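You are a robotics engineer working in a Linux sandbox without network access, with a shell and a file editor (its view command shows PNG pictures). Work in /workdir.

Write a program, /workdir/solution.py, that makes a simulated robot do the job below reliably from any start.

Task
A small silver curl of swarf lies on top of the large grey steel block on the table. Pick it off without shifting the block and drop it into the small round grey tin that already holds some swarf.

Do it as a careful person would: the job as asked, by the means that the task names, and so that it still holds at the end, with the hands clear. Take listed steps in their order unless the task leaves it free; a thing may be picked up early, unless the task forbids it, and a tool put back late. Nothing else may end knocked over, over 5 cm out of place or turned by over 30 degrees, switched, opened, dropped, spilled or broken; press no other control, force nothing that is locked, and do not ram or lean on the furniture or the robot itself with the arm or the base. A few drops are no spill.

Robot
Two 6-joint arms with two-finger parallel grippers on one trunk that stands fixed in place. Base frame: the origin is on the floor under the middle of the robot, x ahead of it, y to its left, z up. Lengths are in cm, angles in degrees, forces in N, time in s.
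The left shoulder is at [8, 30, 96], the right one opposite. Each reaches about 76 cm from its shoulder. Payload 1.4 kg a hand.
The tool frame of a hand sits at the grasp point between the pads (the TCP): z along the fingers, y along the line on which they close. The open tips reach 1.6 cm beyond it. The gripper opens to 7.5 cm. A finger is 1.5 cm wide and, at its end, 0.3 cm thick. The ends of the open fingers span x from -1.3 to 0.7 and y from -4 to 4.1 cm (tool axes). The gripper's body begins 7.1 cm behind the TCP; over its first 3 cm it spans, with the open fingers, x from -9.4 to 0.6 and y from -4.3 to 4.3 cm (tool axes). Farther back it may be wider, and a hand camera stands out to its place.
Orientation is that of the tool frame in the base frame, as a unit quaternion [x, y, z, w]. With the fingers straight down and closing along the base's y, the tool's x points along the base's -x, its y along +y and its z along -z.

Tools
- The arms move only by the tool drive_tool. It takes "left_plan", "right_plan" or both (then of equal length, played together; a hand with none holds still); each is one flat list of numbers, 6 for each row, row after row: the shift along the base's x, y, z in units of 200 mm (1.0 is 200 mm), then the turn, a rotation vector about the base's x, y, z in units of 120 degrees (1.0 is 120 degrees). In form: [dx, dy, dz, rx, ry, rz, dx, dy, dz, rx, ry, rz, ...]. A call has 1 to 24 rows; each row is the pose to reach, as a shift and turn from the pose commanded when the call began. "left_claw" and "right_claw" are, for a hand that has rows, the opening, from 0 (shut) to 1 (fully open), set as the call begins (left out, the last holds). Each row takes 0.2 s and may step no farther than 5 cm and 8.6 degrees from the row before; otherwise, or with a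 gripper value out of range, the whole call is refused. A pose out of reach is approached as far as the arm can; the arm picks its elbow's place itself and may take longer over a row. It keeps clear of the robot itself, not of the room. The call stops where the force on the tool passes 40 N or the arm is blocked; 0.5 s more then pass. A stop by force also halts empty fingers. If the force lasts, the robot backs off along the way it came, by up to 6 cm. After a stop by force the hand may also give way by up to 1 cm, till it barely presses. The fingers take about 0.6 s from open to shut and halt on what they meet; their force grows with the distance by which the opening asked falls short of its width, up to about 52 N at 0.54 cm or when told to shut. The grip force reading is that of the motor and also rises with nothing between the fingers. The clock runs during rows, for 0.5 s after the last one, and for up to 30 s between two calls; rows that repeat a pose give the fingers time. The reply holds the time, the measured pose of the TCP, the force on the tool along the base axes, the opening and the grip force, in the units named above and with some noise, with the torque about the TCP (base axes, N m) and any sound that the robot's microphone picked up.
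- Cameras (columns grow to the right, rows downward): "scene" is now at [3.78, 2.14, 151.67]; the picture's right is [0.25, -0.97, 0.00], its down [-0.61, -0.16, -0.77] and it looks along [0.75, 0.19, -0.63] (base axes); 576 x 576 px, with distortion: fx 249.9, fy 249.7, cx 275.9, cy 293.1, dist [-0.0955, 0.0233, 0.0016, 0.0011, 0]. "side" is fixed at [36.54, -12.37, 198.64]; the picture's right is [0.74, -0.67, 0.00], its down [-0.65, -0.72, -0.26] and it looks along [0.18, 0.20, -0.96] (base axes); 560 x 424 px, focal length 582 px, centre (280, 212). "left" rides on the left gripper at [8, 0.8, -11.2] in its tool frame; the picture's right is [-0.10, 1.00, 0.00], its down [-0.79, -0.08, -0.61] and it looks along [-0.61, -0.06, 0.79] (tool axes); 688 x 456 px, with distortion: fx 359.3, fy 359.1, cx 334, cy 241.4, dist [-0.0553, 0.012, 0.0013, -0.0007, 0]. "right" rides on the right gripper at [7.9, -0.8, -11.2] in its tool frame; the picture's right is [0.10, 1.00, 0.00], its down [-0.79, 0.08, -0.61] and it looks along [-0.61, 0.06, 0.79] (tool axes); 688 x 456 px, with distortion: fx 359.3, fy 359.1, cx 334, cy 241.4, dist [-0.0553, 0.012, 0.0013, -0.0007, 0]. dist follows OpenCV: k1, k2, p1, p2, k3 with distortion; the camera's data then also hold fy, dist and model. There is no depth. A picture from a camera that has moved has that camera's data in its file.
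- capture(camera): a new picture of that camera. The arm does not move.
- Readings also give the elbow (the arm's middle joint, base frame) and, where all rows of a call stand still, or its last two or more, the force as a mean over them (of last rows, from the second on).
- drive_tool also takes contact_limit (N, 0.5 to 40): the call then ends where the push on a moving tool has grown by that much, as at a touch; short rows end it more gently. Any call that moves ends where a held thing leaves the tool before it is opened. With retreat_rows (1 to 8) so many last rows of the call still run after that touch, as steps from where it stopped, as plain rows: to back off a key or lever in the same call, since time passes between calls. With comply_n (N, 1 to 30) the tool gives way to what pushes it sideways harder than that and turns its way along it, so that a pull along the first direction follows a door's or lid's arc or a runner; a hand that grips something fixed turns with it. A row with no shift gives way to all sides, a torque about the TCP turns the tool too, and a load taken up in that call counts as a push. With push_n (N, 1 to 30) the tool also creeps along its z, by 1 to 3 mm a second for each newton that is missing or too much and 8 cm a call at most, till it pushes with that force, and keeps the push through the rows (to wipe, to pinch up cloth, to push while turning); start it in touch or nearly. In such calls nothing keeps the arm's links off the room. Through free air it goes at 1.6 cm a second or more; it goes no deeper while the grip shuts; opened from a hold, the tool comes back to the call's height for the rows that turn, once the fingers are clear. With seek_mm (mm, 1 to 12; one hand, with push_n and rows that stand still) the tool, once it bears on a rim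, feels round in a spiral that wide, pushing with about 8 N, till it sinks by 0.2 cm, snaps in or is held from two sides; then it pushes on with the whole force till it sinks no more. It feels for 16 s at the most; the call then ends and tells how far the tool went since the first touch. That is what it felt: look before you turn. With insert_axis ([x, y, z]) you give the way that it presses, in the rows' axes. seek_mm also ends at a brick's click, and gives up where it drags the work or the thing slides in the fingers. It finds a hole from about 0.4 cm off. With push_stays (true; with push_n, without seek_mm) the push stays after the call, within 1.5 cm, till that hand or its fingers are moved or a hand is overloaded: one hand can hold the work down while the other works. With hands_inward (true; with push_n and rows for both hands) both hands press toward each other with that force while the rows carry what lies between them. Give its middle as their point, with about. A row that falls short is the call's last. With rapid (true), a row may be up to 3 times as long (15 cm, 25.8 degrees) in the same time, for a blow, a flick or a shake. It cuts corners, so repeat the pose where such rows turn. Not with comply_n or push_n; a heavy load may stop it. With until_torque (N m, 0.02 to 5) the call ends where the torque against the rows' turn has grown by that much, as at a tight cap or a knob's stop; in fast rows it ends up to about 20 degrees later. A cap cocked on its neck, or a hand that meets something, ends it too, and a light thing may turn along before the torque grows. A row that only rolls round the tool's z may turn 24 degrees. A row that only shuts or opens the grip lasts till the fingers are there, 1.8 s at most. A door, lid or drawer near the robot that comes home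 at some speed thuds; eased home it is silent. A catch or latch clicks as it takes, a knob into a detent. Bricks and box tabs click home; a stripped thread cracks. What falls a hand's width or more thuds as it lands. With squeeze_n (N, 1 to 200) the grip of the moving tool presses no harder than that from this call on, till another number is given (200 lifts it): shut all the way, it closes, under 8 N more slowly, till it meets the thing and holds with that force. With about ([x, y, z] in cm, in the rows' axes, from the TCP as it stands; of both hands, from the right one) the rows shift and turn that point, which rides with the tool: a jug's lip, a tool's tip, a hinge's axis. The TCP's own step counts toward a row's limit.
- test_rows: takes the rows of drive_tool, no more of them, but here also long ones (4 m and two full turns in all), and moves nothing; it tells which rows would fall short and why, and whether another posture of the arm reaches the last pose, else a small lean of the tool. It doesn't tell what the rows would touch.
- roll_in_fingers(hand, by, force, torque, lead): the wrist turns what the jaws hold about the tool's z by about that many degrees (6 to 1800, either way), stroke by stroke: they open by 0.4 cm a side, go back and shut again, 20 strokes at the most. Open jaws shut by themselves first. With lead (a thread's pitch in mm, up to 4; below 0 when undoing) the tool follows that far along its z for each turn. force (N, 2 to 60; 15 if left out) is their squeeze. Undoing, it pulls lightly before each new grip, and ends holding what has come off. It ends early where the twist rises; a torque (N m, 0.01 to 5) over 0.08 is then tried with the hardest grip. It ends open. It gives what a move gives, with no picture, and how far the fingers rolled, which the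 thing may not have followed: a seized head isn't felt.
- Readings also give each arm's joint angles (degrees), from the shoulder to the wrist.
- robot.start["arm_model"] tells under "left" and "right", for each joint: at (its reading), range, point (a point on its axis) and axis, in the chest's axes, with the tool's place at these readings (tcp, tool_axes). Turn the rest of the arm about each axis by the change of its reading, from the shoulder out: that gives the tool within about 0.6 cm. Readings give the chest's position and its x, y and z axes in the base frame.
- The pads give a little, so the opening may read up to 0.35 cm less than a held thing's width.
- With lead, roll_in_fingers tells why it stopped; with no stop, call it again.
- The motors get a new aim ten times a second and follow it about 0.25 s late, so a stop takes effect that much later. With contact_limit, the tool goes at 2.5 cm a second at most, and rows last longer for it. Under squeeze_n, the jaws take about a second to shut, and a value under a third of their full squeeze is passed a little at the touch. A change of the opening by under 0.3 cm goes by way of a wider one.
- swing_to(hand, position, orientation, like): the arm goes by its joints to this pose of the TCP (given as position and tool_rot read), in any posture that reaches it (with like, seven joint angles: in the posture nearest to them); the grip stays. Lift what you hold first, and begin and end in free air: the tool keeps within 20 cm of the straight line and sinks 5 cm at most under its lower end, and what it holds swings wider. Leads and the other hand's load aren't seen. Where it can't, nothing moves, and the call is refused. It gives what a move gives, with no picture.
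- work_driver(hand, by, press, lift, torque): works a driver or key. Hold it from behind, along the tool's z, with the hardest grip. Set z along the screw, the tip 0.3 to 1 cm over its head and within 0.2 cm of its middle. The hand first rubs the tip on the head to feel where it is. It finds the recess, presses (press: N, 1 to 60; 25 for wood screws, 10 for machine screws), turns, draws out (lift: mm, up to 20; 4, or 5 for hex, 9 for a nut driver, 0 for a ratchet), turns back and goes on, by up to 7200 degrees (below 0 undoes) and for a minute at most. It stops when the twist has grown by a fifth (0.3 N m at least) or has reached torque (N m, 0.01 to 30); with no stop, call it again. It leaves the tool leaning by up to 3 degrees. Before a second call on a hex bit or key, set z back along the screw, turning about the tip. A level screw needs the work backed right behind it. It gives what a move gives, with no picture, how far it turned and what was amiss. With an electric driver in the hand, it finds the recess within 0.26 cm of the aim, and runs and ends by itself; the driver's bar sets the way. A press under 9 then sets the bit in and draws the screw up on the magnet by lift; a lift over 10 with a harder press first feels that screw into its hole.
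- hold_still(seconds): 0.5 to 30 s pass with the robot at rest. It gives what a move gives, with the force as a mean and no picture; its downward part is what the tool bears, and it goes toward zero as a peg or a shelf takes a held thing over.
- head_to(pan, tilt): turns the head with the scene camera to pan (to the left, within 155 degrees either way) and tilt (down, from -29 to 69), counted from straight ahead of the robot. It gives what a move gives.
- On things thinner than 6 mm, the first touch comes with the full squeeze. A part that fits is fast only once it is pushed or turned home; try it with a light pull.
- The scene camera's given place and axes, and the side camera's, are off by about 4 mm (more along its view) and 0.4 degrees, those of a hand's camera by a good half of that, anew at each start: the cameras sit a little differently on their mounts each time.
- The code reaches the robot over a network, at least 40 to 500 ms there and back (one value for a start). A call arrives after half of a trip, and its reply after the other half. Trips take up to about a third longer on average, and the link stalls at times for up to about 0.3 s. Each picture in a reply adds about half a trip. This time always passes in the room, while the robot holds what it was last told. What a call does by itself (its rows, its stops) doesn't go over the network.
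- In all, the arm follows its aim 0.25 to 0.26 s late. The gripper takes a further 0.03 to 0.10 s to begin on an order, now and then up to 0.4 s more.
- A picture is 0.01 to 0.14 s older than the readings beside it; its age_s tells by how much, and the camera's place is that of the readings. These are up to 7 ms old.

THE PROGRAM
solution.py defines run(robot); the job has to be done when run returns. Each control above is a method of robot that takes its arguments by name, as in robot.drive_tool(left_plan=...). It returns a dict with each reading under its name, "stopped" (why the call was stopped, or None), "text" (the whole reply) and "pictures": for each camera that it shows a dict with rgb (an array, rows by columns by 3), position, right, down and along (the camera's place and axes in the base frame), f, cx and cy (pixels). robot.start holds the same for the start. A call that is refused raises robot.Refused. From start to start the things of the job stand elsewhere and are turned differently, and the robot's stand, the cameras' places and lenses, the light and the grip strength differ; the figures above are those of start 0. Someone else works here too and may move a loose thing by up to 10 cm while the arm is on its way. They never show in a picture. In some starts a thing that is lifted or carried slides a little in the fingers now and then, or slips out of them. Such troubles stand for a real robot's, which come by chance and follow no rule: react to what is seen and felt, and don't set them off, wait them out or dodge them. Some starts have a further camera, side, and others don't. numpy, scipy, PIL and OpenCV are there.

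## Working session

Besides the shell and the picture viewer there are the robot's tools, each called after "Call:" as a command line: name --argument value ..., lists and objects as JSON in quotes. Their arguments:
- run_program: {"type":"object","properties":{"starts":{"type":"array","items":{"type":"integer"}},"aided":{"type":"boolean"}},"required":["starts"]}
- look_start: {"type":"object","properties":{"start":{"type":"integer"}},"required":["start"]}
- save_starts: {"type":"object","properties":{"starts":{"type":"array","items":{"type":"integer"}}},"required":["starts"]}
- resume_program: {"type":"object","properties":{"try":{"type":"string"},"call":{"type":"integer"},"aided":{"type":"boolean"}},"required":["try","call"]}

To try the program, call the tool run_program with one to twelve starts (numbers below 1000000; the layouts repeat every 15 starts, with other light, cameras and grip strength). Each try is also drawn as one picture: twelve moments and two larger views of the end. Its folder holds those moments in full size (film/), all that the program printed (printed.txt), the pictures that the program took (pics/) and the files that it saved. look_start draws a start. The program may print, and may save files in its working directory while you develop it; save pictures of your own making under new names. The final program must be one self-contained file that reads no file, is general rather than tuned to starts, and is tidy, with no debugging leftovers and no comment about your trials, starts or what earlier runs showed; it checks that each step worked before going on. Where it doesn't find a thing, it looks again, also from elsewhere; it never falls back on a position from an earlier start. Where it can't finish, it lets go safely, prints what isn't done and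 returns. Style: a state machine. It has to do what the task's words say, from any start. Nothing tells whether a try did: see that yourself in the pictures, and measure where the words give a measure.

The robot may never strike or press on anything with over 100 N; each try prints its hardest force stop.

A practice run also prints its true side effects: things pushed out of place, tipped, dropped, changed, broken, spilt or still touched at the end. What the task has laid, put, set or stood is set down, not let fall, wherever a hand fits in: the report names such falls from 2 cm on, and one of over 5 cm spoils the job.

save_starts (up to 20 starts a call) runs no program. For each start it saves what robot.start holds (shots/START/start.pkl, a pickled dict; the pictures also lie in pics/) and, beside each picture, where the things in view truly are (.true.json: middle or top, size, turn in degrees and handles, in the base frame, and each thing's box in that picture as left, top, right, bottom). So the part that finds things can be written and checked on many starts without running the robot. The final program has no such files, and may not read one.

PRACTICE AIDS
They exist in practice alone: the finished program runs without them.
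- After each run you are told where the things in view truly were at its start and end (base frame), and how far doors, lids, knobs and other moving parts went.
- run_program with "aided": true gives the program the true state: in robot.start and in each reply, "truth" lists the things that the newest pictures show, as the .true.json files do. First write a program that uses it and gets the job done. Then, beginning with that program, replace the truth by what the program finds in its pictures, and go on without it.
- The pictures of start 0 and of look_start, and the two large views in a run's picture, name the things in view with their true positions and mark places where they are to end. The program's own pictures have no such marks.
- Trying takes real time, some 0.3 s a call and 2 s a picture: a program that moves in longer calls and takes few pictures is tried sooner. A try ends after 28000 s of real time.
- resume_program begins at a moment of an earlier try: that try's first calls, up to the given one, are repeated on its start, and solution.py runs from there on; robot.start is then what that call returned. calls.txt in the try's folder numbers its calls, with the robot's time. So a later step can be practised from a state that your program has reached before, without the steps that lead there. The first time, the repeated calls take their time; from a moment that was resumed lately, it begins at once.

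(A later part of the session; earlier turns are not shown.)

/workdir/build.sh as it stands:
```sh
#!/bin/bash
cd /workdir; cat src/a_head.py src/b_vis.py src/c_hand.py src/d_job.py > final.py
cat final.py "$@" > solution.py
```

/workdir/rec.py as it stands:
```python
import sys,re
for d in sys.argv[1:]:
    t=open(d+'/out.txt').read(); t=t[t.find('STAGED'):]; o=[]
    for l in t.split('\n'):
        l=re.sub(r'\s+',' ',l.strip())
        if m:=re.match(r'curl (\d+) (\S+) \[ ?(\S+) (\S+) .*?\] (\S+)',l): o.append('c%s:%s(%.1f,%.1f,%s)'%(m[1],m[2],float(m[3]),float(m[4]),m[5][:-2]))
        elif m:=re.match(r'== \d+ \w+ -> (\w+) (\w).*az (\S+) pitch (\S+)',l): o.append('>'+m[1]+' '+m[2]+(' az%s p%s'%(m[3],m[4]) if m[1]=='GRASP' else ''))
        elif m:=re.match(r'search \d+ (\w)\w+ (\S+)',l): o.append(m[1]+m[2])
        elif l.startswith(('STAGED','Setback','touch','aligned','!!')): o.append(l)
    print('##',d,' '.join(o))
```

```bash
cd /workdir && ./build.sh && rm -rf src_v5 && cp -r src src_v5 && python3 rec.py runs/028_start83 | cut -c1-700; grep -E "find_tin" runs/028_start83/out.txt
python3 - <<'EOF'
import ast,re
src=open('final.py').read(); tree=ast.parse(src)
names=[n.id for n in ast.walk(tree) if isinstance(n,ast.Name) and isinstance(n.ctx,ast.Load)]+[n.attr for n in ast.walk(tree) if isinstance(n,ast.Attribute) and isinstance(n.ctx,ast.Load)]
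defs=[]
for n in tree.body:
    if isinstance(n,(ast.Import,ast.ImportFrom)): defs+=[a.asname or a.name for a in n.names]
    elif isinstance(n,ast.Assign): defs+=[x.id for t in n.targets for x in ast.walk(t) if isinstance(x,ast.Name)]
    elif isinstance(n,ast.FunctionDef): defs.append(n.name)
    elif isinstance(n,ast.ClassDef): defs+=[n.name]+[f.name for f in n.body if isinstance(f,ast.FunctionDef)]
print('unused:',[d for d in defs if d not in names and not d.startswith('__')])
import builtins
stored={n.id for n in ast.walk(tree) if isinstance(n,ast.Name) and isinstance(n.ctx,ast.Store)}|{a.arg for n in ast.walk(tree) if isinstance(n,ast.arguments) for a in n.args+n.kwonlyargs+[x for x in (n.vararg,n.kwarg) if x]}|{n.name for n in ast.walk(tree) if isinstance(n,(ast.FunctionDef,ast.ExceptHandler))}|set(defs)
print('undefined:',{n.id for n in ast.walk(tree) if isinstance(n,ast.Name) and n.id not in stored and not hasattr(builtins,n.id)})
print('lines',src.count('\n'),'long',[l for l in src.split('\n') if len(l)>120], 'words',re.findall(r'(?i)\b(open\(|pickle|truth|trial|debug|todo|staged)',src))
EOF
cmp final.py solution.py && sed -n 1,48p solution.py
```

```text
## runs/028_start83 STAGED slip at [ 45.41 -0.84 108.58] !! 29 heard: thud Setback: the curl slipped out of the fingers. >SEARCH_BENCH l c40:0.63(43.2,-2.0,-24) t0.93 c43:0.68(43.3,-2.1,-27) >APPROACH r >GRASP r az-27 p56 c47:0.72(43.4,-2.1,-21) touch 55 True [43.6 -2.06 90.64] aligned True [ 0.16 0.01 -0.1 ] >CARRY r t0.92 >RELEASE r t0.91 >CHECK r t0.95 c74:0.40(54.4,-5.8,-90) >DONE r
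   find_tin 5 [42.2  -9.15 95.  ]
   find_tin 26 [42.22 -9.14 95.  ]
   find_tin 36 [42.2  -9.16 95.  ]
   find_tin 59 [42.17 -9.66 95.  ]
unused: ['prepare', 'locate', 'search_block', 'search_bench', 'approach', 'grasp', 'carry', 'release', 'check']
undefined: set()
lines 1089 long [] words []
"""Picks the curl of swarf off the steel block and drops it into the tin.

The head camera finds the block and the tin by their outlines. A hand camera finds the curl by its coils, and tells
from the block's edges or the tin's rim how far the hand truly lies from its readings. Job is the state machine.
Lengths are in cm and, outside rotation vectors, angles in degrees.
"""
from collections import Counter
from contextlib import suppress
from enum import Enum, auto
from itertools import cycle, islice, product

import cv2
import numpy as np
from scipy.spatial.transform import Rotation

UP = np.array([0.0, 0.0, 1.0])

# Sizes of the things.
BENCH_Z = 90.0
WORK_AREA = ((30, 84), (-60, 60))  # The ranges in x and y of the bench before the robot that the arms get to.
BLOCK = np.array([6.5, 17.8, 16.6])
TIN_RADIUS, TIN_FOOT_RADIUS, TIN_FLOOR_RADIUS, TIN_HEIGHT, TIN_DEPTH = 4.4, 4.0, 3.65, 5.0, 4.7
CURL_RADIUS, CURL_LENGTH, CURL_TURNS, CURL_HEIGHT = 0.4, 2.25, 3.25, 0.55

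# Shape of a hand in its tool axes. Balls are (x, y, z, radius).
FULL_OPENING = 7.5
TIP_CORNER = np.array([0.55, 0.0, 1.63])
FINGER_EDGE = np.array([[0.55, 2.02, -4.0], [0.55, 0.76, -0.9], [0.55, 0.32, 1.63], [0.55, 0.03, 1.63],
                        [-0.59, 0.03, 1.62], [-1.94, 0.03, 0.0], [-3.22, 0.03, -2.0]])
FINGER_HULL = np.array([[0.6, 0, 1.65], [0.6, 0.35, 1.65], [-0.6, 0, 1.65], [0.6, 2.6, -5.5], [0.6, 2.6, -7.1],
                        [0.6, 0, -7.1], [-9.4, 0, -7.1]])
BODY_HULL = np.array(list(product((-9.4, 0.7), (-4.3, 4.3), (-6.5, -9.0))))
BODY_BALLS = np.array([[x, y, -8.5, 1.8] for x, y in product((-8, -4, -0.8), (-4.5, 0, 4.5))]
                      + [[-4.3, 0, -13, 4], [-4.3, 0, -19, 4], [8, 0, -11.5, 3], [4, 0, -13.5, 1.5]])
FINGER_BALLS = np.array([[0, -2.2, 0.9, 0.8], [0, 2.2, 0.9, 0.8], [-1.5, -2.5, -3, 2.2], [-1.5, 2.5, -3, 2.2]])
FOREARM_RADIUS = 5.0
DEAD_BAND = np.array([0.25, 0.8, 0.5, 0.5, 0.35, 0.25])
RAISE_ARM = np.array([0, -1, 0, 0, 0, 0])

# Handling.
PICK_PLAY, LET_GO_PLAY, EMPTY_WIDTH, SQUEEZE_N = 2.3, 1.0, 0.3, 15
BODY_GAP, TRAVEL_GAP = 0.8, 3.5
JOINT_MARGINS = (26, 18, 9)
GRIP_TURNS = (0, 90, -15, 75, 15, -75)  # Between the curl's axis and the line on which the fingers close.
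BLOCK_PITCHES = (range(56, 13, -2), range(12, 5, -2))  # The usual ones, then flatter ones that reach farther.
BENCH_PITCHES = (range(74, 39, -2),)
TIN_PITCHES = range(60, 19, -2)
HEAD_POSES = ((10, 40), (-10, 45), (30, 45), (0, 55), (-30, 35))  # Pan, tilt.
```

```bash
cd /workdir; ls; cmp solution.py final.py && echo same; wc solution.py; ls runs | tail -12; cat build.sh
```

```text
benchset
blockviews.pkl
brief.py
build.sh
collect.py
crops.py
curl.py
data.py
data2.py
data3.py
devlib.py
devlog.py
exp1.py
exp2.py
exp3.py
exp4.py
final.py
held.py
hollow.pkl
intin.py
kin.py
margins.py
mont.py
mot.py
pics
reach.py
rec.py
replay.py
runs
shots
shots.npy
showcurl.py
solution.py
src
src_v1
src_v2
src_v3
src_v4
src_v5
st_a.py
st_b.py
st_c.py
st_f.py
st_g.py
st_slip.py
start0
summ.py
t_bench.py
t_clear.py
t_curl.py
t_curl2.py
t_curl3.py
t_det.py
t_det2.py
t_fing.py
t_fing2.py
t_fing3.py
t_fric.py
t_h2.py
t_hand.py
t_helix.py
t_hollow.py
t_hollow2.py
t_lag.py
t_log.py
t_other.py
t_plan.py
t_plan2.py
t_reach.py
t_route.py
t_scene.py
t_shots.py
t_still.py
t_tin.py
t_tin2.py
t_wide.py
tableviews.pkl
tinviews.pkl
trace.py
view
vis.py
same
 1089  6470 51672 solution.py
025_start82
026_start46
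026_start47
026_start53
026_start59
027_start74
027_start78
027_start81
027_start85
028_start74
028_start80
028_start83
#!/bin/bash
cd /workdir; cat src/a_head.py src/b_vis.py src/c_hand.py src/d_job.py > final.py
cat final.py "$@" > solution.py
```

```bash
cd /workdir; sed -n 1,420p solution.py
```

```text
"""Picks the curl of swarf off the steel block and drops it into the tin.

The head camera finds the block and the tin by their outlines. A hand camera finds the curl by its coils, and tells
from the block's edges or the tin's rim how far the hand truly lies from its readings. Job is the state machine.
Lengths are in cm and, outside rotation vectors, angles in degrees.
"""
from collections import Counter
from contextlib import suppress
from enum import Enum, auto
from itertools import cycle, islice, product

import cv2
import numpy as np
from scipy.spatial.transform import Rotation

UP = np.array([0.0, 0.0, 1.0])

# Sizes of the things.
BENCH_Z = 90.0
WORK_AREA = ((30, 84), (-60, 60))  # The ranges in x and y of the bench before the robot that the arms get to.
BLOCK = np.array([6.5, 17.8, 16.6])
TIN_RADIUS, TIN_FOOT_RADIUS, TIN_FLOOR_RADIUS, TIN_HEIGHT, TIN_DEPTH = 4.4, 4.0, 3.65, 5.0, 4.7
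CURL_RADIUS, CURL_LENGTH, CURL_TURNS, CURL_HEIGHT = 0.4, 2.25, 3.25, 0.55

# Shape of a hand in its tool axes. Balls are (x, y, z, radius).
FULL_OPENING = 7.5
TIP_CORNER = np.array([0.55, 0.0, 1.63])
FINGER_EDGE = np.array([[0.55, 2.02, -4.0], [0.55, 0.76, -0.9], [0.55, 0.32, 1.63], [0.55, 0.03, 1.63],
                        [-0.59, 0.03, 1.62], [-1.94, 0.03, 0.0], [-3.22, 0.03, -2.0]])
FINGER_HULL = np.array([[0.6, 0, 1.65], [0.6, 0.35, 1.65], [-0.6, 0, 1.65], [0.6, 2.6, -5.5], [0.6, 2.6, -7.1],
                        [0.6, 0, -7.1], [-9.4, 0, -7.1]])
BODY_HULL = np.array(list(product((-9.4, 0.7), (-4.3, 4.3), (-6.5, -9.0))))
BODY_BALLS = np.array([[x, y, -8.5, 1.8] for x, y in product((-8, -4, -0.8), (-4.5, 0, 4.5))]
                      + [[-4.3, 0, -13, 4], [-4.3, 0, -19, 4], [8, 0, -11.5, 3], [4, 0, -13.5, 1.5]])
FINGER_BALLS = np.array([[0, -2.2, 0.9, 0.8], [0, 2.2, 0.9, 0.8], [-1.5, -2.5, -3, 2.2], [-1.5, 2.5, -3, 2.2]])
FOREARM_RADIUS = 5.0
DEAD_BAND = np.array([0.25, 0.8, 0.5, 0.5, 0.35, 0.25])
RAISE_ARM = np.array([0, -1, 0, 0, 0, 0])

# Handling.
PICK_PLAY, LET_GO_PLAY, EMPTY_WIDTH, SQUEEZE_N = 2.3, 1.0, 0.3, 15
BODY_GAP, TRAVEL_GAP = 0.8, 3.5
JOINT_MARGINS = (26, 18, 9)
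GRIP_TURNS = (0, 90, -15, 75, 15, -75)  # Between the curl's axis and the line on which the fingers close.
BLOCK_PITCHES = (range(56, 13, -2), range(12, 5, -2))  # The usual ones, then flatter ones that reach farther.
BENCH_PITCHES = (range(74, 39, -2),)
TIN_PITCHES = range(60, 19, -2)
HEAD_POSES = ((10, 40), (-10, 45), (30, 45), (0, 55), (-30, 35))  # Pan, tilt.
BLOCK_VIEWPOINTS = ((24, 30, 1), (22, 45, -1), (20, 15, 1))  # Distance, steepest pitch, side.
MAX_VISITS = 6


# Vision


def turn(vector):
    return Rotation.from_rotvec(vector).as_matrix()


def turn_of(matrix):
    return Rotation.from_matrix(matrix).as_rotvec()


def length(v):
    return np.linalg.norm(v, axis=-1)


def unit(v):
    return v / np.maximum(length(v), 1e-9)[..., None]


def blur(image, sigma):
    return cv2.GaussianBlur(image.astype(np.float32), (0, 0), sigma)


def sample(image, uv):
    """Bilinear values of a float32 image at pixels of any array shape; 0 outside."""
    flat = np.asarray(uv, np.float32).reshape(-1, 2)
    padded = np.zeros(((len(flat) // 1024 + 1) * 1024, 2), np.float32)
    padded[:len(flat)] = flat
    values = cv2.remap(image, padded.reshape(-1, 1024, 2), None, cv2.INTER_LINEAR)
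    return values.reshape(len(padded), -1)[:len(flat)].reshape(uv.shape[:-1] + image.shape[2:])


def grid(step, x, y, z):
    xs, ys = np.meshgrid(np.arange(*x, step), np.arange(*y, step))
    return np.c_[xs.ravel(), ys.ravel(), np.full(xs.size, z)]


def circle(count):
    angles = np.arange(count) * 2 * np.pi / count
    return np.c_[np.cos(angles), np.sin(angles), np.zeros(count)]


def best_apart(places, scores, count, gap):
    """Indices of the best scores whose places lie at least gap apart."""
    scores, chosen = scores.copy(), []
    while len(chosen) < count and np.isfinite(scores).any():
        chosen.append(int(np.argmax(scores)))
        scores[length(places - places[chosen[-1]]) < gap] = -np.inf
    return chosen


class View:
    """A picture with its lens model, the camera's pose (R, p) and a mask of the pixels that are free to use."""
    BINS = 12

    def __init__(self, picture):
        self.R = Rotation.from_matrix(np.column_stack([picture[k] for k in ("right", "down", "along")])).as_matrix()
        self.p = np.array(picture["position"], float)
        self.f = np.array([picture["f"], picture.get("fy", picture["f"])], float)
        self.c = np.array([picture["cx"], picture["cy"]], float)
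        self.dist = np.array(picture.get("dist", np.zeros(5)), float)
        log = np.log(np.asarray(picture["rgb"], np.float32)[..., :3] + 12)
        self.grey = log.mean(axis=2)
        self.channels = np.dstack([blur(self.grey, 0.7), 2 * blur(log[..., 1] - log[..., 2], 1.2)])
        self.free = np.ones_like(self.grey)

    def pixels(self, q):
        """Pixels of points given in the camera's axes."""
        depth = np.maximum(q[..., 2], 1e-3)
        x, y = np.clip(q[..., 0] / depth, -2, 2), np.clip(q[..., 1] / depth, -2, 2)
        k1, k2, p1, p2, k3 = self.dist
        r2 = x * x + y * y
        radial = 1 + r2 * (k1 + r2 * (k2 + r2 * k3))
        u = x * radial + 2 * p1 * x * y + p2 * (r2 + 2 * x * x)
        v = y * radial + p1 * (r2 + 2 * y * y) + 2 * p2 * x * y
        return np.stack([u, v], -1) * self.f + self.c

    def project(self, points):
        return self.pixels((points - self.p) @ self.R)

    def edge_maps(self, slack):
        """Per direction of the normal, how clearly (0 to 1) an edge runs within slack pixels."""
        gx, gy = (cv2.Sobel(self.channels, cv2.CV_32F, *d, scale=1 / 8) for d in ((1, 0), (0, 1)))
        a, b = blur((gx * gx - gy * gy).sum(2), 1.0), blur((2 * gx * gy).sum(2), 1.0)
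        strength = np.hypot(a, b) / (np.hypot(a, b) + 0.025 ** 2) * self.free
        angle = np.arctan2(b, a)
        disc = cv2.getStructuringElement(cv2.MORPH_ELLIPSE, (2 * slack + 1,) * 2)
        maps = []
        for k in range(self.BINS):
            m = strength * np.exp(5 * (np.cos(angle - 2 * np.pi * k / self.BINS) - 1))
            m = blur(cv2.dilate(m.astype(np.float32), disc), 0.5 * slack + 0.5)
            maps.append(m - 0.7 * cv2.blur(m, (8 * slack + 13,) * 2))
        return np.array(maps)

    def edge_support(self, maps, q, tangents):
        """Edge map values for outline points and tangents given in the camera's axes."""
        uv = self.pixels(q)
        d = self.pixels(q + 0.1 * tangents) - uv
        k = np.rint(np.arctan2(d[..., 0], -d[..., 1]) * self.BINS / np.pi).astype(int) % self.BINS
        h, w = self.free.shape
        u, v = np.rint(uv[..., 0]).astype(int), np.rint(uv[..., 1]).astype(int)
        inside = (u >= 0) & (u < w) & (v >= 0) & (v < h)
        return maps[k, v.clip(0, h - 1), u.clip(0, w - 1)] * inside


def block_outline(eye, count):
    """Points and tangents on the block's edges (origin: middle of its top), and which of them each eye sees well."""
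    half = BLOCK / 2
    eye = np.asarray(eye) + half * UP
    top_open = eye[..., 2] - half[2] > 0.2 * length(eye[..., :2])
    points, tangents, seen = [], [], []
    for axis, si, sj in product(range(3), (-1, 1), (-1, 1)):
        i, j = [k for k in range(3) if k != axis]
        n = max(3, round(count * BLOCK[axis] / BLOCK.max()))
        line = np.zeros((n, 3))
        line[:, axis] = ((np.arange(n) + 0.5) / n - 0.5) * (BLOCK[axis] - 0.6)
        line[:, i], line[:, j] = si * half[i], sj * half[j]
        points.append(line - half * UP)
        tangents.append(np.tile(np.eye(3)[axis], (n, 1)))
        if axis == 2:
            shown = (si * eye[..., i] > half[i]) != (sj * eye[..., j] > half[j])
        else:
            shown = (si * eye[..., i] > half[i] + 1) | (top_open & (sj > 0))
        seen.append(np.repeat(np.asarray(shown)[..., None], n, -1))
    return np.vstack(points), np.vstack(tangents), np.concatenate(seen, -1)


def tin_outline(eye, count):
    """Points and tangents on the tin's rim, foot and floor (origin: middle of its rim), and which each eye sees."""
    ring = circle(count)
    along = np.cross(UP, ring)
    eye = np.asarray(eye)[..., None, :]
    foot, floor = TIN_FOOT_RADIUS * ring - TIN_HEIGHT * UP, TIN_FLOOR_RADIUS * ring - TIN_DEPTH * UP
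    through = floor + (eye - floor) * TIN_DEPTH / (eye[..., 2:] + TIN_DEPTH)
    foot_seen = ((eye - foot) * (ring - (TIN_RADIUS - TIN_FOOT_RADIUS) / TIN_HEIGHT * UP)).sum(-1) > 0
    floor_seen = length(through) < TIN_RADIUS - 0.5
    return (np.vstack([TIN_RADIUS * ring, foot, floor]), np.vstack([along] * 3),
            np.concatenate([np.ones_like(foot_seen), foot_seen, floor_seen], -1))


def finger_edges(width):
    """Points and tangents on the edges of both fingers, in tool axes."""
    points, tangents = [], []
    for side in (-1, 1):
        corners = (FINGER_EDGE + [0, width / 2, 0]) * [1, side, 1]
        for a, b, n in zip(corners[:-1], corners[1:], (10, 14, 5, 5, 8, 8)):
            points.append(a + (b - a) * ((np.arange(n) + 0.5) / n)[:, None])
            tangents.append(np.tile(unit(b - a), (n, 1)))
    return np.vstack(points), np.vstack(tangents)


def scan_outline(view, maps, outline, count, places, R):
    """Mean edge support of an outline turned by R at each of the places."""
    points, tangents, seen = outline((view.p - places) @ R, count)
    used = seen.any(0)
    q = ((places - view.p) @ view.R)[:, None] + points[used] @ R.T @ view.R
    support = view.edge_support(maps, q.astype(np.float32), tangents[used] @ R.T @ view.R)
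    return (support * seen[:, used]).sum(1) / seen.sum(1)


def nearest_edges(view, uv, tangents, normals, window):
    """The best edge within window pixels across each outline point, and how far to trust it (0 to 1)."""
    offsets = np.arange(-window - 1, window + 1.01, 0.25)
    across = uv[:, None] + offsets[:, None] * normals[:, None]
    profile = sample(view.channels, across[:, :, None] + np.arange(-2, 3)[:, None] * tangents[:, None, None]).mean(2)
    slope, offsets = length(profile[:, 4:] - profile[:, :-4]), offsets[2:-2]
    peaks = np.zeros_like(slope)
    peaks[:, 1:-1] = slope[:, 1:-1] * ((slope[:, 1:-1] >= slope[:, :-2]) & (slope[:, 1:-1] > slope[:, 2:]))
    best = np.argmax(peaks / (peaks + 0.06) * np.exp(-0.5 * (offsets / window) ** 2), 1)
    height = peaks[np.arange(len(best)), best]
    return uv + offsets[best, None] * normals, height ** 2 / (height ** 2 + 0.02 ** 2)


def spread(shift, degrees):
    """Standard deviations of a pose: along the base axes, then about them. Each takes one number or three."""
    return np.r_[np.broadcast_to(shift, 3), np.radians(np.broadcast_to(degrees, 3))]


def fit_outline(view, outline, count, R, p, pivot, sd, windows, guess=np.zeros(6)):
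    """Pulls an outline onto the picture's edges, from a guess of its shift and its turn about pivot.

    What the edges leave open stays as in the pose (R, p), which is known within sd.
    Returns the new pose and the share of the outline found on edges.
    """

    def pose(x):
        D = turn(x[3:])
        return D @ R, D @ (p - pivot) + pivot + x[:3]

    def place(x, points):
        Rx, px = pose(x)
        return view.project(points @ Rx.T + px)

    x, share = guess, 0.0
    for window in windows:
        Rx, px = pose(x)
        points, tangents, seen = outline((view.p - px) @ Rx, count)
        uv = place(x, points)
        tangents = unit(place(x, points + 0.1 * tangents) - uv)
        normals = np.c_[-tangents[:, 1], tangents[:, 0]]
        for side in (-1, 1):
            seen = seen & (sample(view.free, uv + side * (window + 2) * normals) > 0.99)
        if seen.sum() < 10:
            return R, p, 0.0
        points, normals = points[seen], normals[seen]
        target, trust = nearest_edges(view, uv[seen], tangents[seen], normals, window)
        for _ in range(4):
            now = place(x, points)
            miss = ((target - now) * normals).sum(1)
            J = np.column_stack([((place(x + 1e-4 * e, points) - now) * normals).sum(1) / 1e-4 for e in np.eye(6)])
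            weight = trust / (1 + (miss / (0.3 * window)) ** 2) ** 2 / max(1.0, 0.3 * window) ** 2
            x = x + np.linalg.solve(J.T * weight @ J + np.diag(sd ** -2), J.T * weight @ miss - x / sd ** 2)
        share = float(np.mean(trust * (np.abs(miss) < 1.3)))
    return (*pose(x), share)


def search_outline(view, outline, R, p, pivot, sd):
    """Like fit_outline, for a pose that may be too far off for the edges to pull it in."""
    points, tangents, seen = outline((view.p - p) @ R, 20)
    points, tangents = points[seen] @ R.T + p, tangents[seen] @ R.T
    guesses = np.random.default_rng(0).normal(size=(12000, 6)) * sd
    turns = turn(guesses[:, 3:]).transpose(0, 2, 1)
    q = ((points - pivot) @ turns + pivot + guesses[:, None, :3] - view.p) @ view.R
    scores = view.edge_support(view.edge_maps(5), q.astype(np.float32), tangents @ turns @ view.R).mean(1)
    fits = [fit_outline(view, outline, 60, R, p, pivot, sd, (10, 7, 5, 3, 2, 2), guesses[i])
            for i in best_apart(guesses / sd, scores, 6, 1.0)]
    return max(fits, key=lambda fit: fit[2] - 0.01 * length(turn_of(fit[0] @ R.T) / sd[3:]) ** 2)


def find_block(view):
    """The block's axes and the middle of its top, anywhere in the work area, or None."""
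    places = grid(1.25, *WORK_AREA, BENCH_Z + BLOCK[2])
    maps = view.edge_maps(2)
    turns = [turn(UP * a) for a in np.radians(np.arange(-90, 90, 10))]
    scores = np.array([scan_outline(view, maps, block_outline, 8, places, R) for R in turns])
    R, top, share = max((fit_outline(view, block_outline, 30, turns[scores[:, i].argmax()], places[i], places[i],
                                     spread([3, 3, 0.5], [0.01, 0.01, 10]), (5, 4, 3, 2, 2))
                         for i in best_apart(places, scores.max(0), 6, 3.0)), key=lambda fit: fit[2])
    return (R, np.r_[top[:2], BENCH_Z + BLOCK[2]]) if share > 0.82 else None


def find_tin(view):
    """The middle of the tin's rim, at any place in the work area that is darker than what lies round it, or None."""
    places = grid(0.6, *WORK_AREA, BENCH_Z + TIN_HEIGHT)
    ring = TIN_RADIUS * circle(24)
    mouth, around = (np.median(sample(view.grey, view.project(places[:, None] + k * ring)), 1) for k in (0.7, 1.5))
    places = places[mouth <= around]
    scores = scan_outline(view, view.edge_maps(1), tin_outline, 28, places, np.eye(3))
    _, rim, share = max((fit_outline(view, tin_outline, 48, np.eye(3), places[i], places[i],
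                                     spread([2, 2, 0.01], 0.01), (3, 2, 2))
                         for i in best_apart(places, scores, 3, 3.0)), key=lambda fit: fit[2])
    return rim if share > 0.8 else None


def helix(yaw, phase):
    """The curl's wire about its middle, with its axis turned by yaw from the base's y."""
    t = np.linspace(-0.5, 0.5, 100)
    a = 2 * np.pi * CURL_TURNS * t + np.radians(phase)
    return np.c_[CURL_RADIUS * np.sin(a), CURL_LENGTH * t, CURL_RADIUS * np.cos(a)] @ turn(np.radians(yaw) * UP).T


def wire_maps(view, scale):
    """Thin lines darker than their ground, and thin lines of either shade; scale is in pixels per cm."""
    levels = np.clip((blur(view.grey, 0.6) - 2.4) * 79, 0, 255)
    contrast = (cv2.medianBlur(np.uint8(np.rint(levels)), 2 * int(0.8 * scale) + 1) - levels) / 32
    return [np.tanh(m) * view.free for m in (np.maximum(contrast, 0), np.abs(contrast))]


def match_curl(view, wires, place):
    """The best match of the curl's coils near a place: its score (up to 1), middle and yaw."""
    centre = view.project(place)
    J = (view.project(place + 0.1 * np.eye(3)) - centre) / 0.1
    scale = np.linalg.norm(J, 2)
    half, slack = int(1.6 * scale) + 2, np.ceil(1.3 * length(J[:2].T)).astype(int)
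    patches = [cv2.getRectSubPix(m, (2 * (half + slack) + 1).tolist(), centre.tolist()) for m in wires]
    patches = [patch - blur(patch, 0.15 * scale) for patch in patches]

    def score(yaw, phase):
        drawn = np.zeros((2 * half + 1,) * 2, np.uint8)
        wire = np.int32((helix(yaw, phase) @ J + half) * 16)
        cv2.polylines(drawn, [wire], False, 255, max(1, round(0.09 * scale)), cv2.LINE_AA, 4)
        drawn = blur(drawn, 0.6 + 0.02 * scale)
        drawn -= blur(drawn, 0.15 * scale)
        likeness = np.maximum(*[cv2.matchTemplate(patch, drawn, cv2.TM_CCOEFF_NORMED) for patch in patches])
        _, peak, _, at = cv2.minMaxLoc(likeness)
        return peak, yaw, phase, at

    best = max(score(yaw, phase) for yaw, phase in product(range(-90, 90, 12), range(0, 360, 60)))
    for step in (1, 0.5):
        best = max(score(best[1] + 6 * step * i, best[2] + 30 * step * j) for i, j in product((-1, 0, 1), repeat=2))
    middle = place.copy()
    for _ in range(3):
        middle[:2] += np.linalg.lstsq(J[:2].T, centre + best[3] - slack - view.project(middle), rcond=None)[0]
    return best[0], middle, best[1]


def find_curl(view, places, count, least):
    """Middle and yaw of a curl that matches with a score of at least least, or None.

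    Of the places, the count that look most like a small wiry spot are tried.
    """
    if len(places) == 0:
        return None
    scale = view.f[0] / np.median((places - view.p) @ view.R[:, 2])
    wires = wire_maps(view, scale)
    spot = blur(wires[1], 0.5 * scale) / (blur(wires[1], 1.6 * scale) + 0.02)
    chosen = best_apart(places, sample(spot, view.project(places)), count, 1.8)
    score, middle, yaw = max((match_curl(view, wires, places[i]) for i in chosen), key=lambda match: match[0])
    return (middle, yaw) if score >= least else None


# Motion


class Trouble(Exception):
    """A step did not work out."""


def attitude(azimuth, pitch, roll=0.0):
    """Tool axes with the fingers pointing along azimuth and pitch (below level), rolled about themselves."""
    return Rotation.from_euler("ZYZ", [azimuth, 90 + pitch, roll], degrees=True).as_matrix()


def heading(azimuth):
    return np.array([np.cos(np.radians(azimuth)), np.sin(np.radians(azimuth)), 0.0])


def pinch_point(pitch):
    """The point between the pads, in tool axes, where a curl lies when the tips are just off its support."""
    ahead = np.clip((pitch - 45) * 0.018, -0.55, 0.6)
    return TIP_CORNER + np.array([ahead, 0, CURL_HEIGHT - 0.1]) @ attitude(0, pitch)


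class Hand:
    """One arm: its kinematics, its camera, and how far it truly lies from its readings.

    Poses passed in and out are true ones as far as that is known; R and p are as read, and aim holds the joint
    angles of the pose last commanded.
    """

    def __init__(self, robot, side):
        self.robot, self.side = robot, side
        self.outward = 1 if side == "left" else -1
        start = robot.start
        model = start["arm_model"][side]
        chest, axes = np.array(start["chest position"]), np.array(start["chest axes"])
        self.moving = [i for i, (low, high) in enumerate(model["range"]) if high > low]
        self.at = np.array(model["at"])[self.moving]
        self.points = np.array(model["point"])[self.moving] @ axes + chest
        self.axes = unit(np.array(model["axis"])[self.moving] @ axes)
        self.tcp, self.tool = np.array(model["tcp"]) @ axes + chest, (np.array(model["tool_axes"]) @ axes).T
        self.low, self.high = np.array(model["range"], float)[self.moving].T
        self.low[2] = 16  # The elbow's stretched position: keeps it bent one way.
        self.forget_error()
        self.pinch = pinch_point(45)
        self.note(start)
        self.aim = self.joints()
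        view = View(start["pictures"][side])
        self.given_mount = self.mount = (self.R.T @ view.R, (view.p - self.p) @ self.R)
        aside = 30 * self.outward
        self.home = self.solve(attitude(aside, 55), self.points[0] + 29 * heading(aside) + 15 * UP)

    def forget_error(self):
        self.turn_error, self.shift_error = np.eye(3), np.zeros(3)

    def note(self, reply):
        self.p = np.array(reply[self.side + "_position"])
        self.R = Rotation.from_quat(reply[self.side + "_tool_rot"]).as_matrix()
```

```bash
cd /workdir; sed -n 420,760p solution.py
```

```text
        self.R = Rotation.from_quat(reply[self.side + "_tool_rot"]).as_matrix()
        self.q = np.array(reply[self.side + "_joint angles"])[self.moving]
        self.width = reply[self.side + "_width"]
        return reply

    def pose(self):
        return self.turn_error @ self.R, self.p + self.shift_error

    def pinch_place(self):
        R, p = self.pose()
        return p + R @ self.pinch

    def bearing(self, point):
        x, y, _ = point - self.points[0]
        return np.degrees(np.arctan2(y, x))

    def distance(self, points):
        return length((points - self.points[0])[..., :2])

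    def forward(self, q):
        """The tool's pose as it would be read, and each joint's place and axis."""
        R, t, points, axes = np.eye(3), np.zeros(3), [], []
        for point, axis, angle in zip(self.points, self.axes, np.radians(q - self.at)):
            points.append(R @ point + t)
            axes.append(R @ axis)
            R = R @ cv2.Rodrigues(axis * angle)[0]
            t = points[-1] - R @ point
        return R @ self.tool, R @ self.tcp + t, np.array(points), np.array(axes)

    def solve(self, R, p, margin=1.0, q=None):
        """Joint angles that bring the tool to a pose with margin degrees to spare, or None."""
        R, p = self.turn_error.T @ R, p - self.shift_error
        q = np.array([-self.bearing(p), 25, 90, 10, 90, 0]) if q is None else q
        for _ in range(40):
            now_R, now_p, points, axes = self.forward(q)
            miss = np.r_[p - now_p, 20 * turn_of(R @ now_R.T)]
            if length(miss) < 0.01:
                return q if np.all((q > self.low + margin) & (q < self.high - margin)) else None
            J = np.vstack([np.cross(axes, now_p - points).T, 20 * axes.T])
            step = np.degrees(np.linalg.solve(J.T @ J + 0.5 * np.eye(6), J.T @ miss))
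            q = np.clip(q + step * 25 / max(25, np.abs(step).max()), self.low, self.high)
        return None

    def joints(self):
        """The model's joint angles for the pose that is read."""
        q = self.solve(*self.pose(), margin=-1, q=self.q)
        return self.q if q is None else q

    def balls(self, q, fingers):
        """Middles and radii of balls that fill the forearm and the hand."""
        R, p, points, _ = self.forward(q)
        balls = np.vstack([BODY_BALLS, FINGER_BALLS]) if fingers else BODY_BALLS
        offsets = np.vstack([balls[:, :3] @ R.T, np.linspace(points[2], points[3], 8) - p])
        return offsets @ self.turn_error.T + p + self.shift_error, np.r_[balls[:, 3], [FOREARM_RADIUS] * 8]

    def drive(self, aims, **options):
        """Commands one row for each set of joint angles. Returns why the call was stopped, or None."""
        R0, p0, _, _ = self.forward(self.aim)
        plan = [float(x) for R, p, _, _ in map(self.forward, aims)
                for x in np.r_[(p - p0) / 20, np.degrees(turn_of(R @ R0.T)) / 120]]
        stopped = self.note(self.robot.drive_tool(**{self.side + "_plan": plan}, **options))["stopped"]
        self.aim = self.joints() if stopped else aims[-1]
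        return stopped

    def path(self, stations, step):
        """Joint angles, row by row, through joint-space stations: step cm a row at most, easing in and out."""
        dense = np.vstack([stations[0]] + [np.linspace(a, b, 21)[1:] for a, b in zip(stations, stations[1:])])
        poses = [self.forward(q) for q in dense]
        tool_rows = [max(length(b[1] - a[1]) / step, np.degrees(length(turn_of(b[0] @ a[0].T))) / 6.5, 1e-6)
                     for a, b in zip(poses, poses[1:])]
        joint_rows = np.abs(np.diff(dense, axis=0)).max(1) / (2 * step)
        rows = np.r_[0, np.cumsum(np.maximum(tool_rows, joint_rows))]
        marks = np.linspace(0, rows[-1], int(np.ceil(rows[-1])) + 1)
        marks = np.convolve(np.r_[0, 0, marks, marks[-1], marks[-1], marks[-1]], [0.25, 0.5, 0.25], "valid")
        return np.column_stack([np.interp(marks, rows, joint) for joint in dense.T])

    def follow(self, stations, step=3.5):
        """Moves through joint-space stations and comes to rest. Returns why it stopped, or None.

        Each joint is led by the angle by which friction makes it trail its command: the angle measured at the start
        while it goes a little further the same way, else its usual one.
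        """
        path = self.path([self.joints(), *stations], step)
        aims, lead = [], self.aim - path[0]
        way = np.sign(lead) * (np.abs(lead) > 0.4 * DEAD_BAND)
        for q, moved in zip(path[1:], np.diff(path, axis=0)):
            rate = np.abs(moved) / np.where(np.sign(moved) == way, 6.0, 0.3)
            lead = lead + np.minimum(rate, 0.6) * (DEAD_BAND * np.sign(moved) - lead)
            aims.append(q + lead)
        for chunk in np.array_split(np.array(aims), -(-len(aims) // 24)):
            stopped = self.drive(chunk)
            if stopped:
                return stopped
        self.settle()
        return None

    def settle(self):
        """Waits till the soft arm has come to rest."""
        for _ in range(4):
            before = self.p
            self.note(self.robot.hold_still(seconds=0.5))
            if length(self.p - before) < 0.08:
                break

    def nudge(self, shift):
        R, p, _, _ = self.forward(self.aim)
        q = self.solve(self.turn_error @ R, p + self.shift_error + shift, q=self.aim)
        if q is None or self.drive([q, q]):
            raise Trouble("the arm does not get where it should")

    def touch_down(self, depth):
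        """Sinks in small steps till the fingertips rest on something; False if they do not within depth."""
        heights = [self.p[2]]
        while heights[0] - heights[-1] < depth:
            self.nudge(-0.4 * UP)
            heights.append(self.p[2])
            if len(heights) > 2 and heights[-3] - heights[-1] < 0.25:
                self.nudge(0.4 * UP)
                return True
        return False

    def grip(self, width):
        self.drive([self.aim] * 6, squeeze_n=SQUEEZE_N, **{self.side + "_claw": min(1.0, width / FULL_OPENING)})

    def look(self):
        """A picture placed where the camera is believed to be, with the hand itself masked out."""
        view = View(self.robot.capture(camera=self.side)["pictures"][self.side])
        self.R = view.R @ self.given_mount[0].T
        self.p = view.p - self.R @ self.given_mount[1]
        self.place(view)
        R, p = self.pose()
        mask = np.zeros(view.free.shape, np.uint8)
        fingers = [(FINGER_HULL + [0, self.width / 2, 0]) * [1, side, 1] for side in (-1, 1)]
        for hull in fingers + [BODY_HULL]:
            cv2.fillConvexPoly(mask, cv2.convexHull(np.rint(view.project(hull @ R.T + p)).astype(np.int32)), 1)
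        view.free = 1 - cv2.dilate(mask, np.ones((5, 5))).astype(np.float32)
        return view

    def place(self, view):
        R, p = self.pose()
        view.R, view.p = R @ self.mount[0], R @ self.mount[1] + p

    def calibrate(self, view):
        """Finds the camera's true mounting from the fingers' outline in its picture; False if that is unclear."""
        view.R, view.p = self.given_mount
        view.free[:] = 1
        points, tangents = finger_edges(self.width)

        def outline(eye, _):
            return points, tangents, np.ones(np.shape(eye)[:-1] + (len(points),), bool)

        places = np.array(list(product(np.arange(-0.8, 0.81, 0.08), repeat=3)))
        scores = scan_outline(view, view.edge_maps(1), outline, 0, places, np.eye(3))
        R, p, share = max((fit_outline(view, outline, 0, np.eye(3), places[i], view.p, spread(0.25, 0.2), (4, 3, 2, 2))
                           for i in best_apart(places, scores, 3, 0.25)), key=lambda fit: fit[2])
        if share > 0.7:
            self.mount = (R.T @ view.R, R.T @ (view.p - p))
        return share > 0.7

    def correct(self, seen_R, seen_p, true_R, true_p):
        """Updates the hand's error from a thing of known pose that its camera placed elsewhere."""
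        D = true_R @ seen_R.T
        self.shift_error = true_p + D @ (self.pose()[1] - seen_p) - self.p
        self.turn_error = D @ self.turn_error


class Bench:
    """Where the block and the tin stand, and how an arm gets about between them."""

    def __init__(self):
        self.block_axes = self.block_top = self.tin_rim = None

    def known(self):
        return self.tin_rim is not None

    def room(self, points):
        """How far points lie from the block and the tin."""
        block = np.abs((points - self.block_top) @ self.block_axes + BLOCK[2] / 2 * UP) - BLOCK / 2
        offset = points - self.tin_rim
        tin = np.stack([length(offset[..., :2]) - TIN_RADIUS, offset[..., 2]], -1)
        return np.minimum(length(np.maximum(block, 0)), length(np.maximum(tin, 0)))

    def gap(self, hand, q, fingers):
        """How close an arm comes to the block, the tin or the bench."""
        middles, radii = hand.balls(q, fingers)
        return np.min(np.minimum(self.room(middles), middles[:, 2] - BENCH_Z) - radii)

    def block_places(self):
        """Where a curl may lie on the block."""
        x, y, _ = BLOCK / 2 - 0.4
        return grid(0.25, (-x, x), (-y, y), CURL_HEIGHT) @ self.block_axes.T + self.block_top

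    def in_sight(self, eye, places):
        """Which of the places neither the block nor the tin hides from an eye."""
        sight_lines = places[..., None, :] + np.arange(0, 24, 1.5)[:, None] * unit(eye - places)[..., None, :]
        return self.room(sight_lines).min(-1) > 0.3

    def shown(self, view, places):
        """Which of the places a hand picture shows closely and unhidden."""
        free = cv2.erode(view.free, np.ones((15, 15)), borderValue=0)
        return ((sample(free, view.project(places)) > 0.99) & (length(view.p - places) < 46)
                & self.in_sight(view.p, places))

    def postures(self, hand, points, azimuth, pitches, margins):
        """The first pitch at which the pinch point gets to all points with the arm clear, and the joints there.

        The joints keep the first of the margins from their limits that allows it.
        """
        for margin, pitch in product(margins, pitches):
            R = attitude(azimuth, pitch)
            postures = []
            for point in points:
                q = hand.solve(R, point - R @ hand.pinch, margin)
                if q is None or self.gap(hand, q, fingers=False) < BODY_GAP:
                    break
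                postures.append(q)
            else:
                return pitch, postures
        return None, None

    def survey_posture(self, hand, target, distance, steepest, first_side):
        """Joints that show a target beside the fingers, from above: the hand is rolled with its camera to one side."""
        for back, pitch, side in product((0, 6), range(steepest, -10, -5), (first_side, -first_side)):
            R = attitude(hand.bearing(target) - 22 * side, pitch, -90 * side)
            ray = R @ hand.mount[0] @ unit(np.array([0.52 * side, -0.12, 1]))
            q = hand.solve(R, target - (distance + back) * ray - R @ hand.mount[1], 8)
            if q is not None and self.gap(hand, q, fingers=True) > TRAVEL_GAP:
                return q
        return None

    def route(self, hand, goal):
        """Stations to the goal: straight in the joints if that is clear, else with the arm raised on the way.

        From either end, the gap round the arm has to widen to TRAVEL_GAP: quickly if there is such a way.
        """
        first = hand.joints()
        ends = [(hand.forward(q)[1], self.gap(hand, q, fingers=True)) for q in (first, goal)]

        def clear(q, widening):
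            tcp = hand.forward(q)[1]
            needed = min(TRAVEL_GAP, *(gap + widening * length(tcp - p) - 0.3 for p, gap in ends))
            return self.gap(hand, q, fingers=True) > needed

        rises = sorted(product((0, 5, 10, 18), repeat=2), key=sum)
        for widening, via, (up, down) in product((0.25, 0.08, 0), ([], [hand.home]), rises):
            stations = [first + up * RAISE_ARM, *via, goal + down * RAISE_ARM, goal]
            if all(clear(q, widening) for a, b in zip([first, *stations], stations) for q in np.linspace(a, b, 24)):
                return stations
        raise Trouble("there is no clear way for the arm")


# The job


class State(Enum):
    PREPARE = auto()
    LOCATE = auto()
    SEARCH_BLOCK = auto()
    SEARCH_BENCH = auto()
    APPROACH = auto()
    GRASP = auto()
    CARRY = auto()
    PUT_BACK = auto()
    RELEASE = auto()
    CHECK = auto()
    DONE = auto()
    FAILED = auto()


class Job:
    """Each state has a method of its name that does one step, checks it and returns the next state."""

    def __init__(self, robot):
        self.robot = robot
        self.hands = [Hand(robot, side) for side in ("left", "right")]
        self.hand = self.hands[0]
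        self.bench = Bench()
        self.viewpoints = cycle(BLOCK_VIEWPOINTS)
        self.curl = self.curl_yaw = None  # Where the curl was last seen lying.
        self.left_at = None  # Where the fingers last had it.
        self.azimuth = self.pitch = self.opening = None
        self.holding = False
        self.problem = "the job was not begun"

    def run(self):
        state, visits = State.PREPARE, Counter()
        while state not in (State.DONE, State.FAILED) and visits[state] < MAX_VISITS:
            visits[state] += 1
            try:
                state = getattr(self, state.name.lower())()
            except (Trouble, self.robot.Refused) as trouble:
                state = self.report(trouble, State.PREPARE if state is State.PREPARE else State.LOCATE)
        self.finish()
        if state is State.DONE:
            print("Done: the curl is in the tin.")
        else:
            print(f"Not done: the curl has not been put into the tin, as {self.problem}.")

    def report(self, problem, state):
        self.problem = str(problem)
        print(f"Setback: {problem}.")
        return state

    def go_on(self):
        """The state that follows from what is known of the curl's whereabouts."""
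        if self.holding:
            return State.CARRY
        if self.left_at is None or self.above_block(self.left_at, 6):
            return State.SEARCH_BLOCK
        return State.CHECK if self.at_mouth(self.left_at) else State.SEARCH_BENCH

    # States

    def prepare(self):
        """Calibrates the hand cameras and parks both hands above bench height, out of the head camera's way."""
        for hand in self.hands:
            calibrated = hand.calibrate(View(self.robot.start["pictures"][hand.side]))
            R, p = hand.pose()
            raised = hand.solve(R, p + max(0.0, BENCH_Z + 6 - p[2]) * UP, q=hand.q)
            if hand.follow([hand.q + 15 * RAISE_ARM if raised is None else raised, hand.home]):
                raise Trouble(f"the {hand.side} arm was stopped on its way up")
            if not calibrated:
                hand.calibrate(hand.look())
        return State.LOCATE

    def locate(self):
        """Finds the block and the tin with the head camera, turning the head if need be."""
        self.park()
        block = tin = None
        for pose in (None, *HEAD_POSES):
            if pose:
                self.robot.head_to(pan=pose[0], tilt=pose[1])
            view = self.head_view()
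            block = block or find_block(view)
            tin = find_tin(view) if tin is None else tin
            if block and tin is not None:
                (self.bench.block_axes, self.bench.block_top), self.bench.tin_rim = block, tin
                if not self.holding:
                    self.hand.forget_error()
                    self.use(self.hands_for(self.bench.block_top)[0])
                return self.go_on()
```

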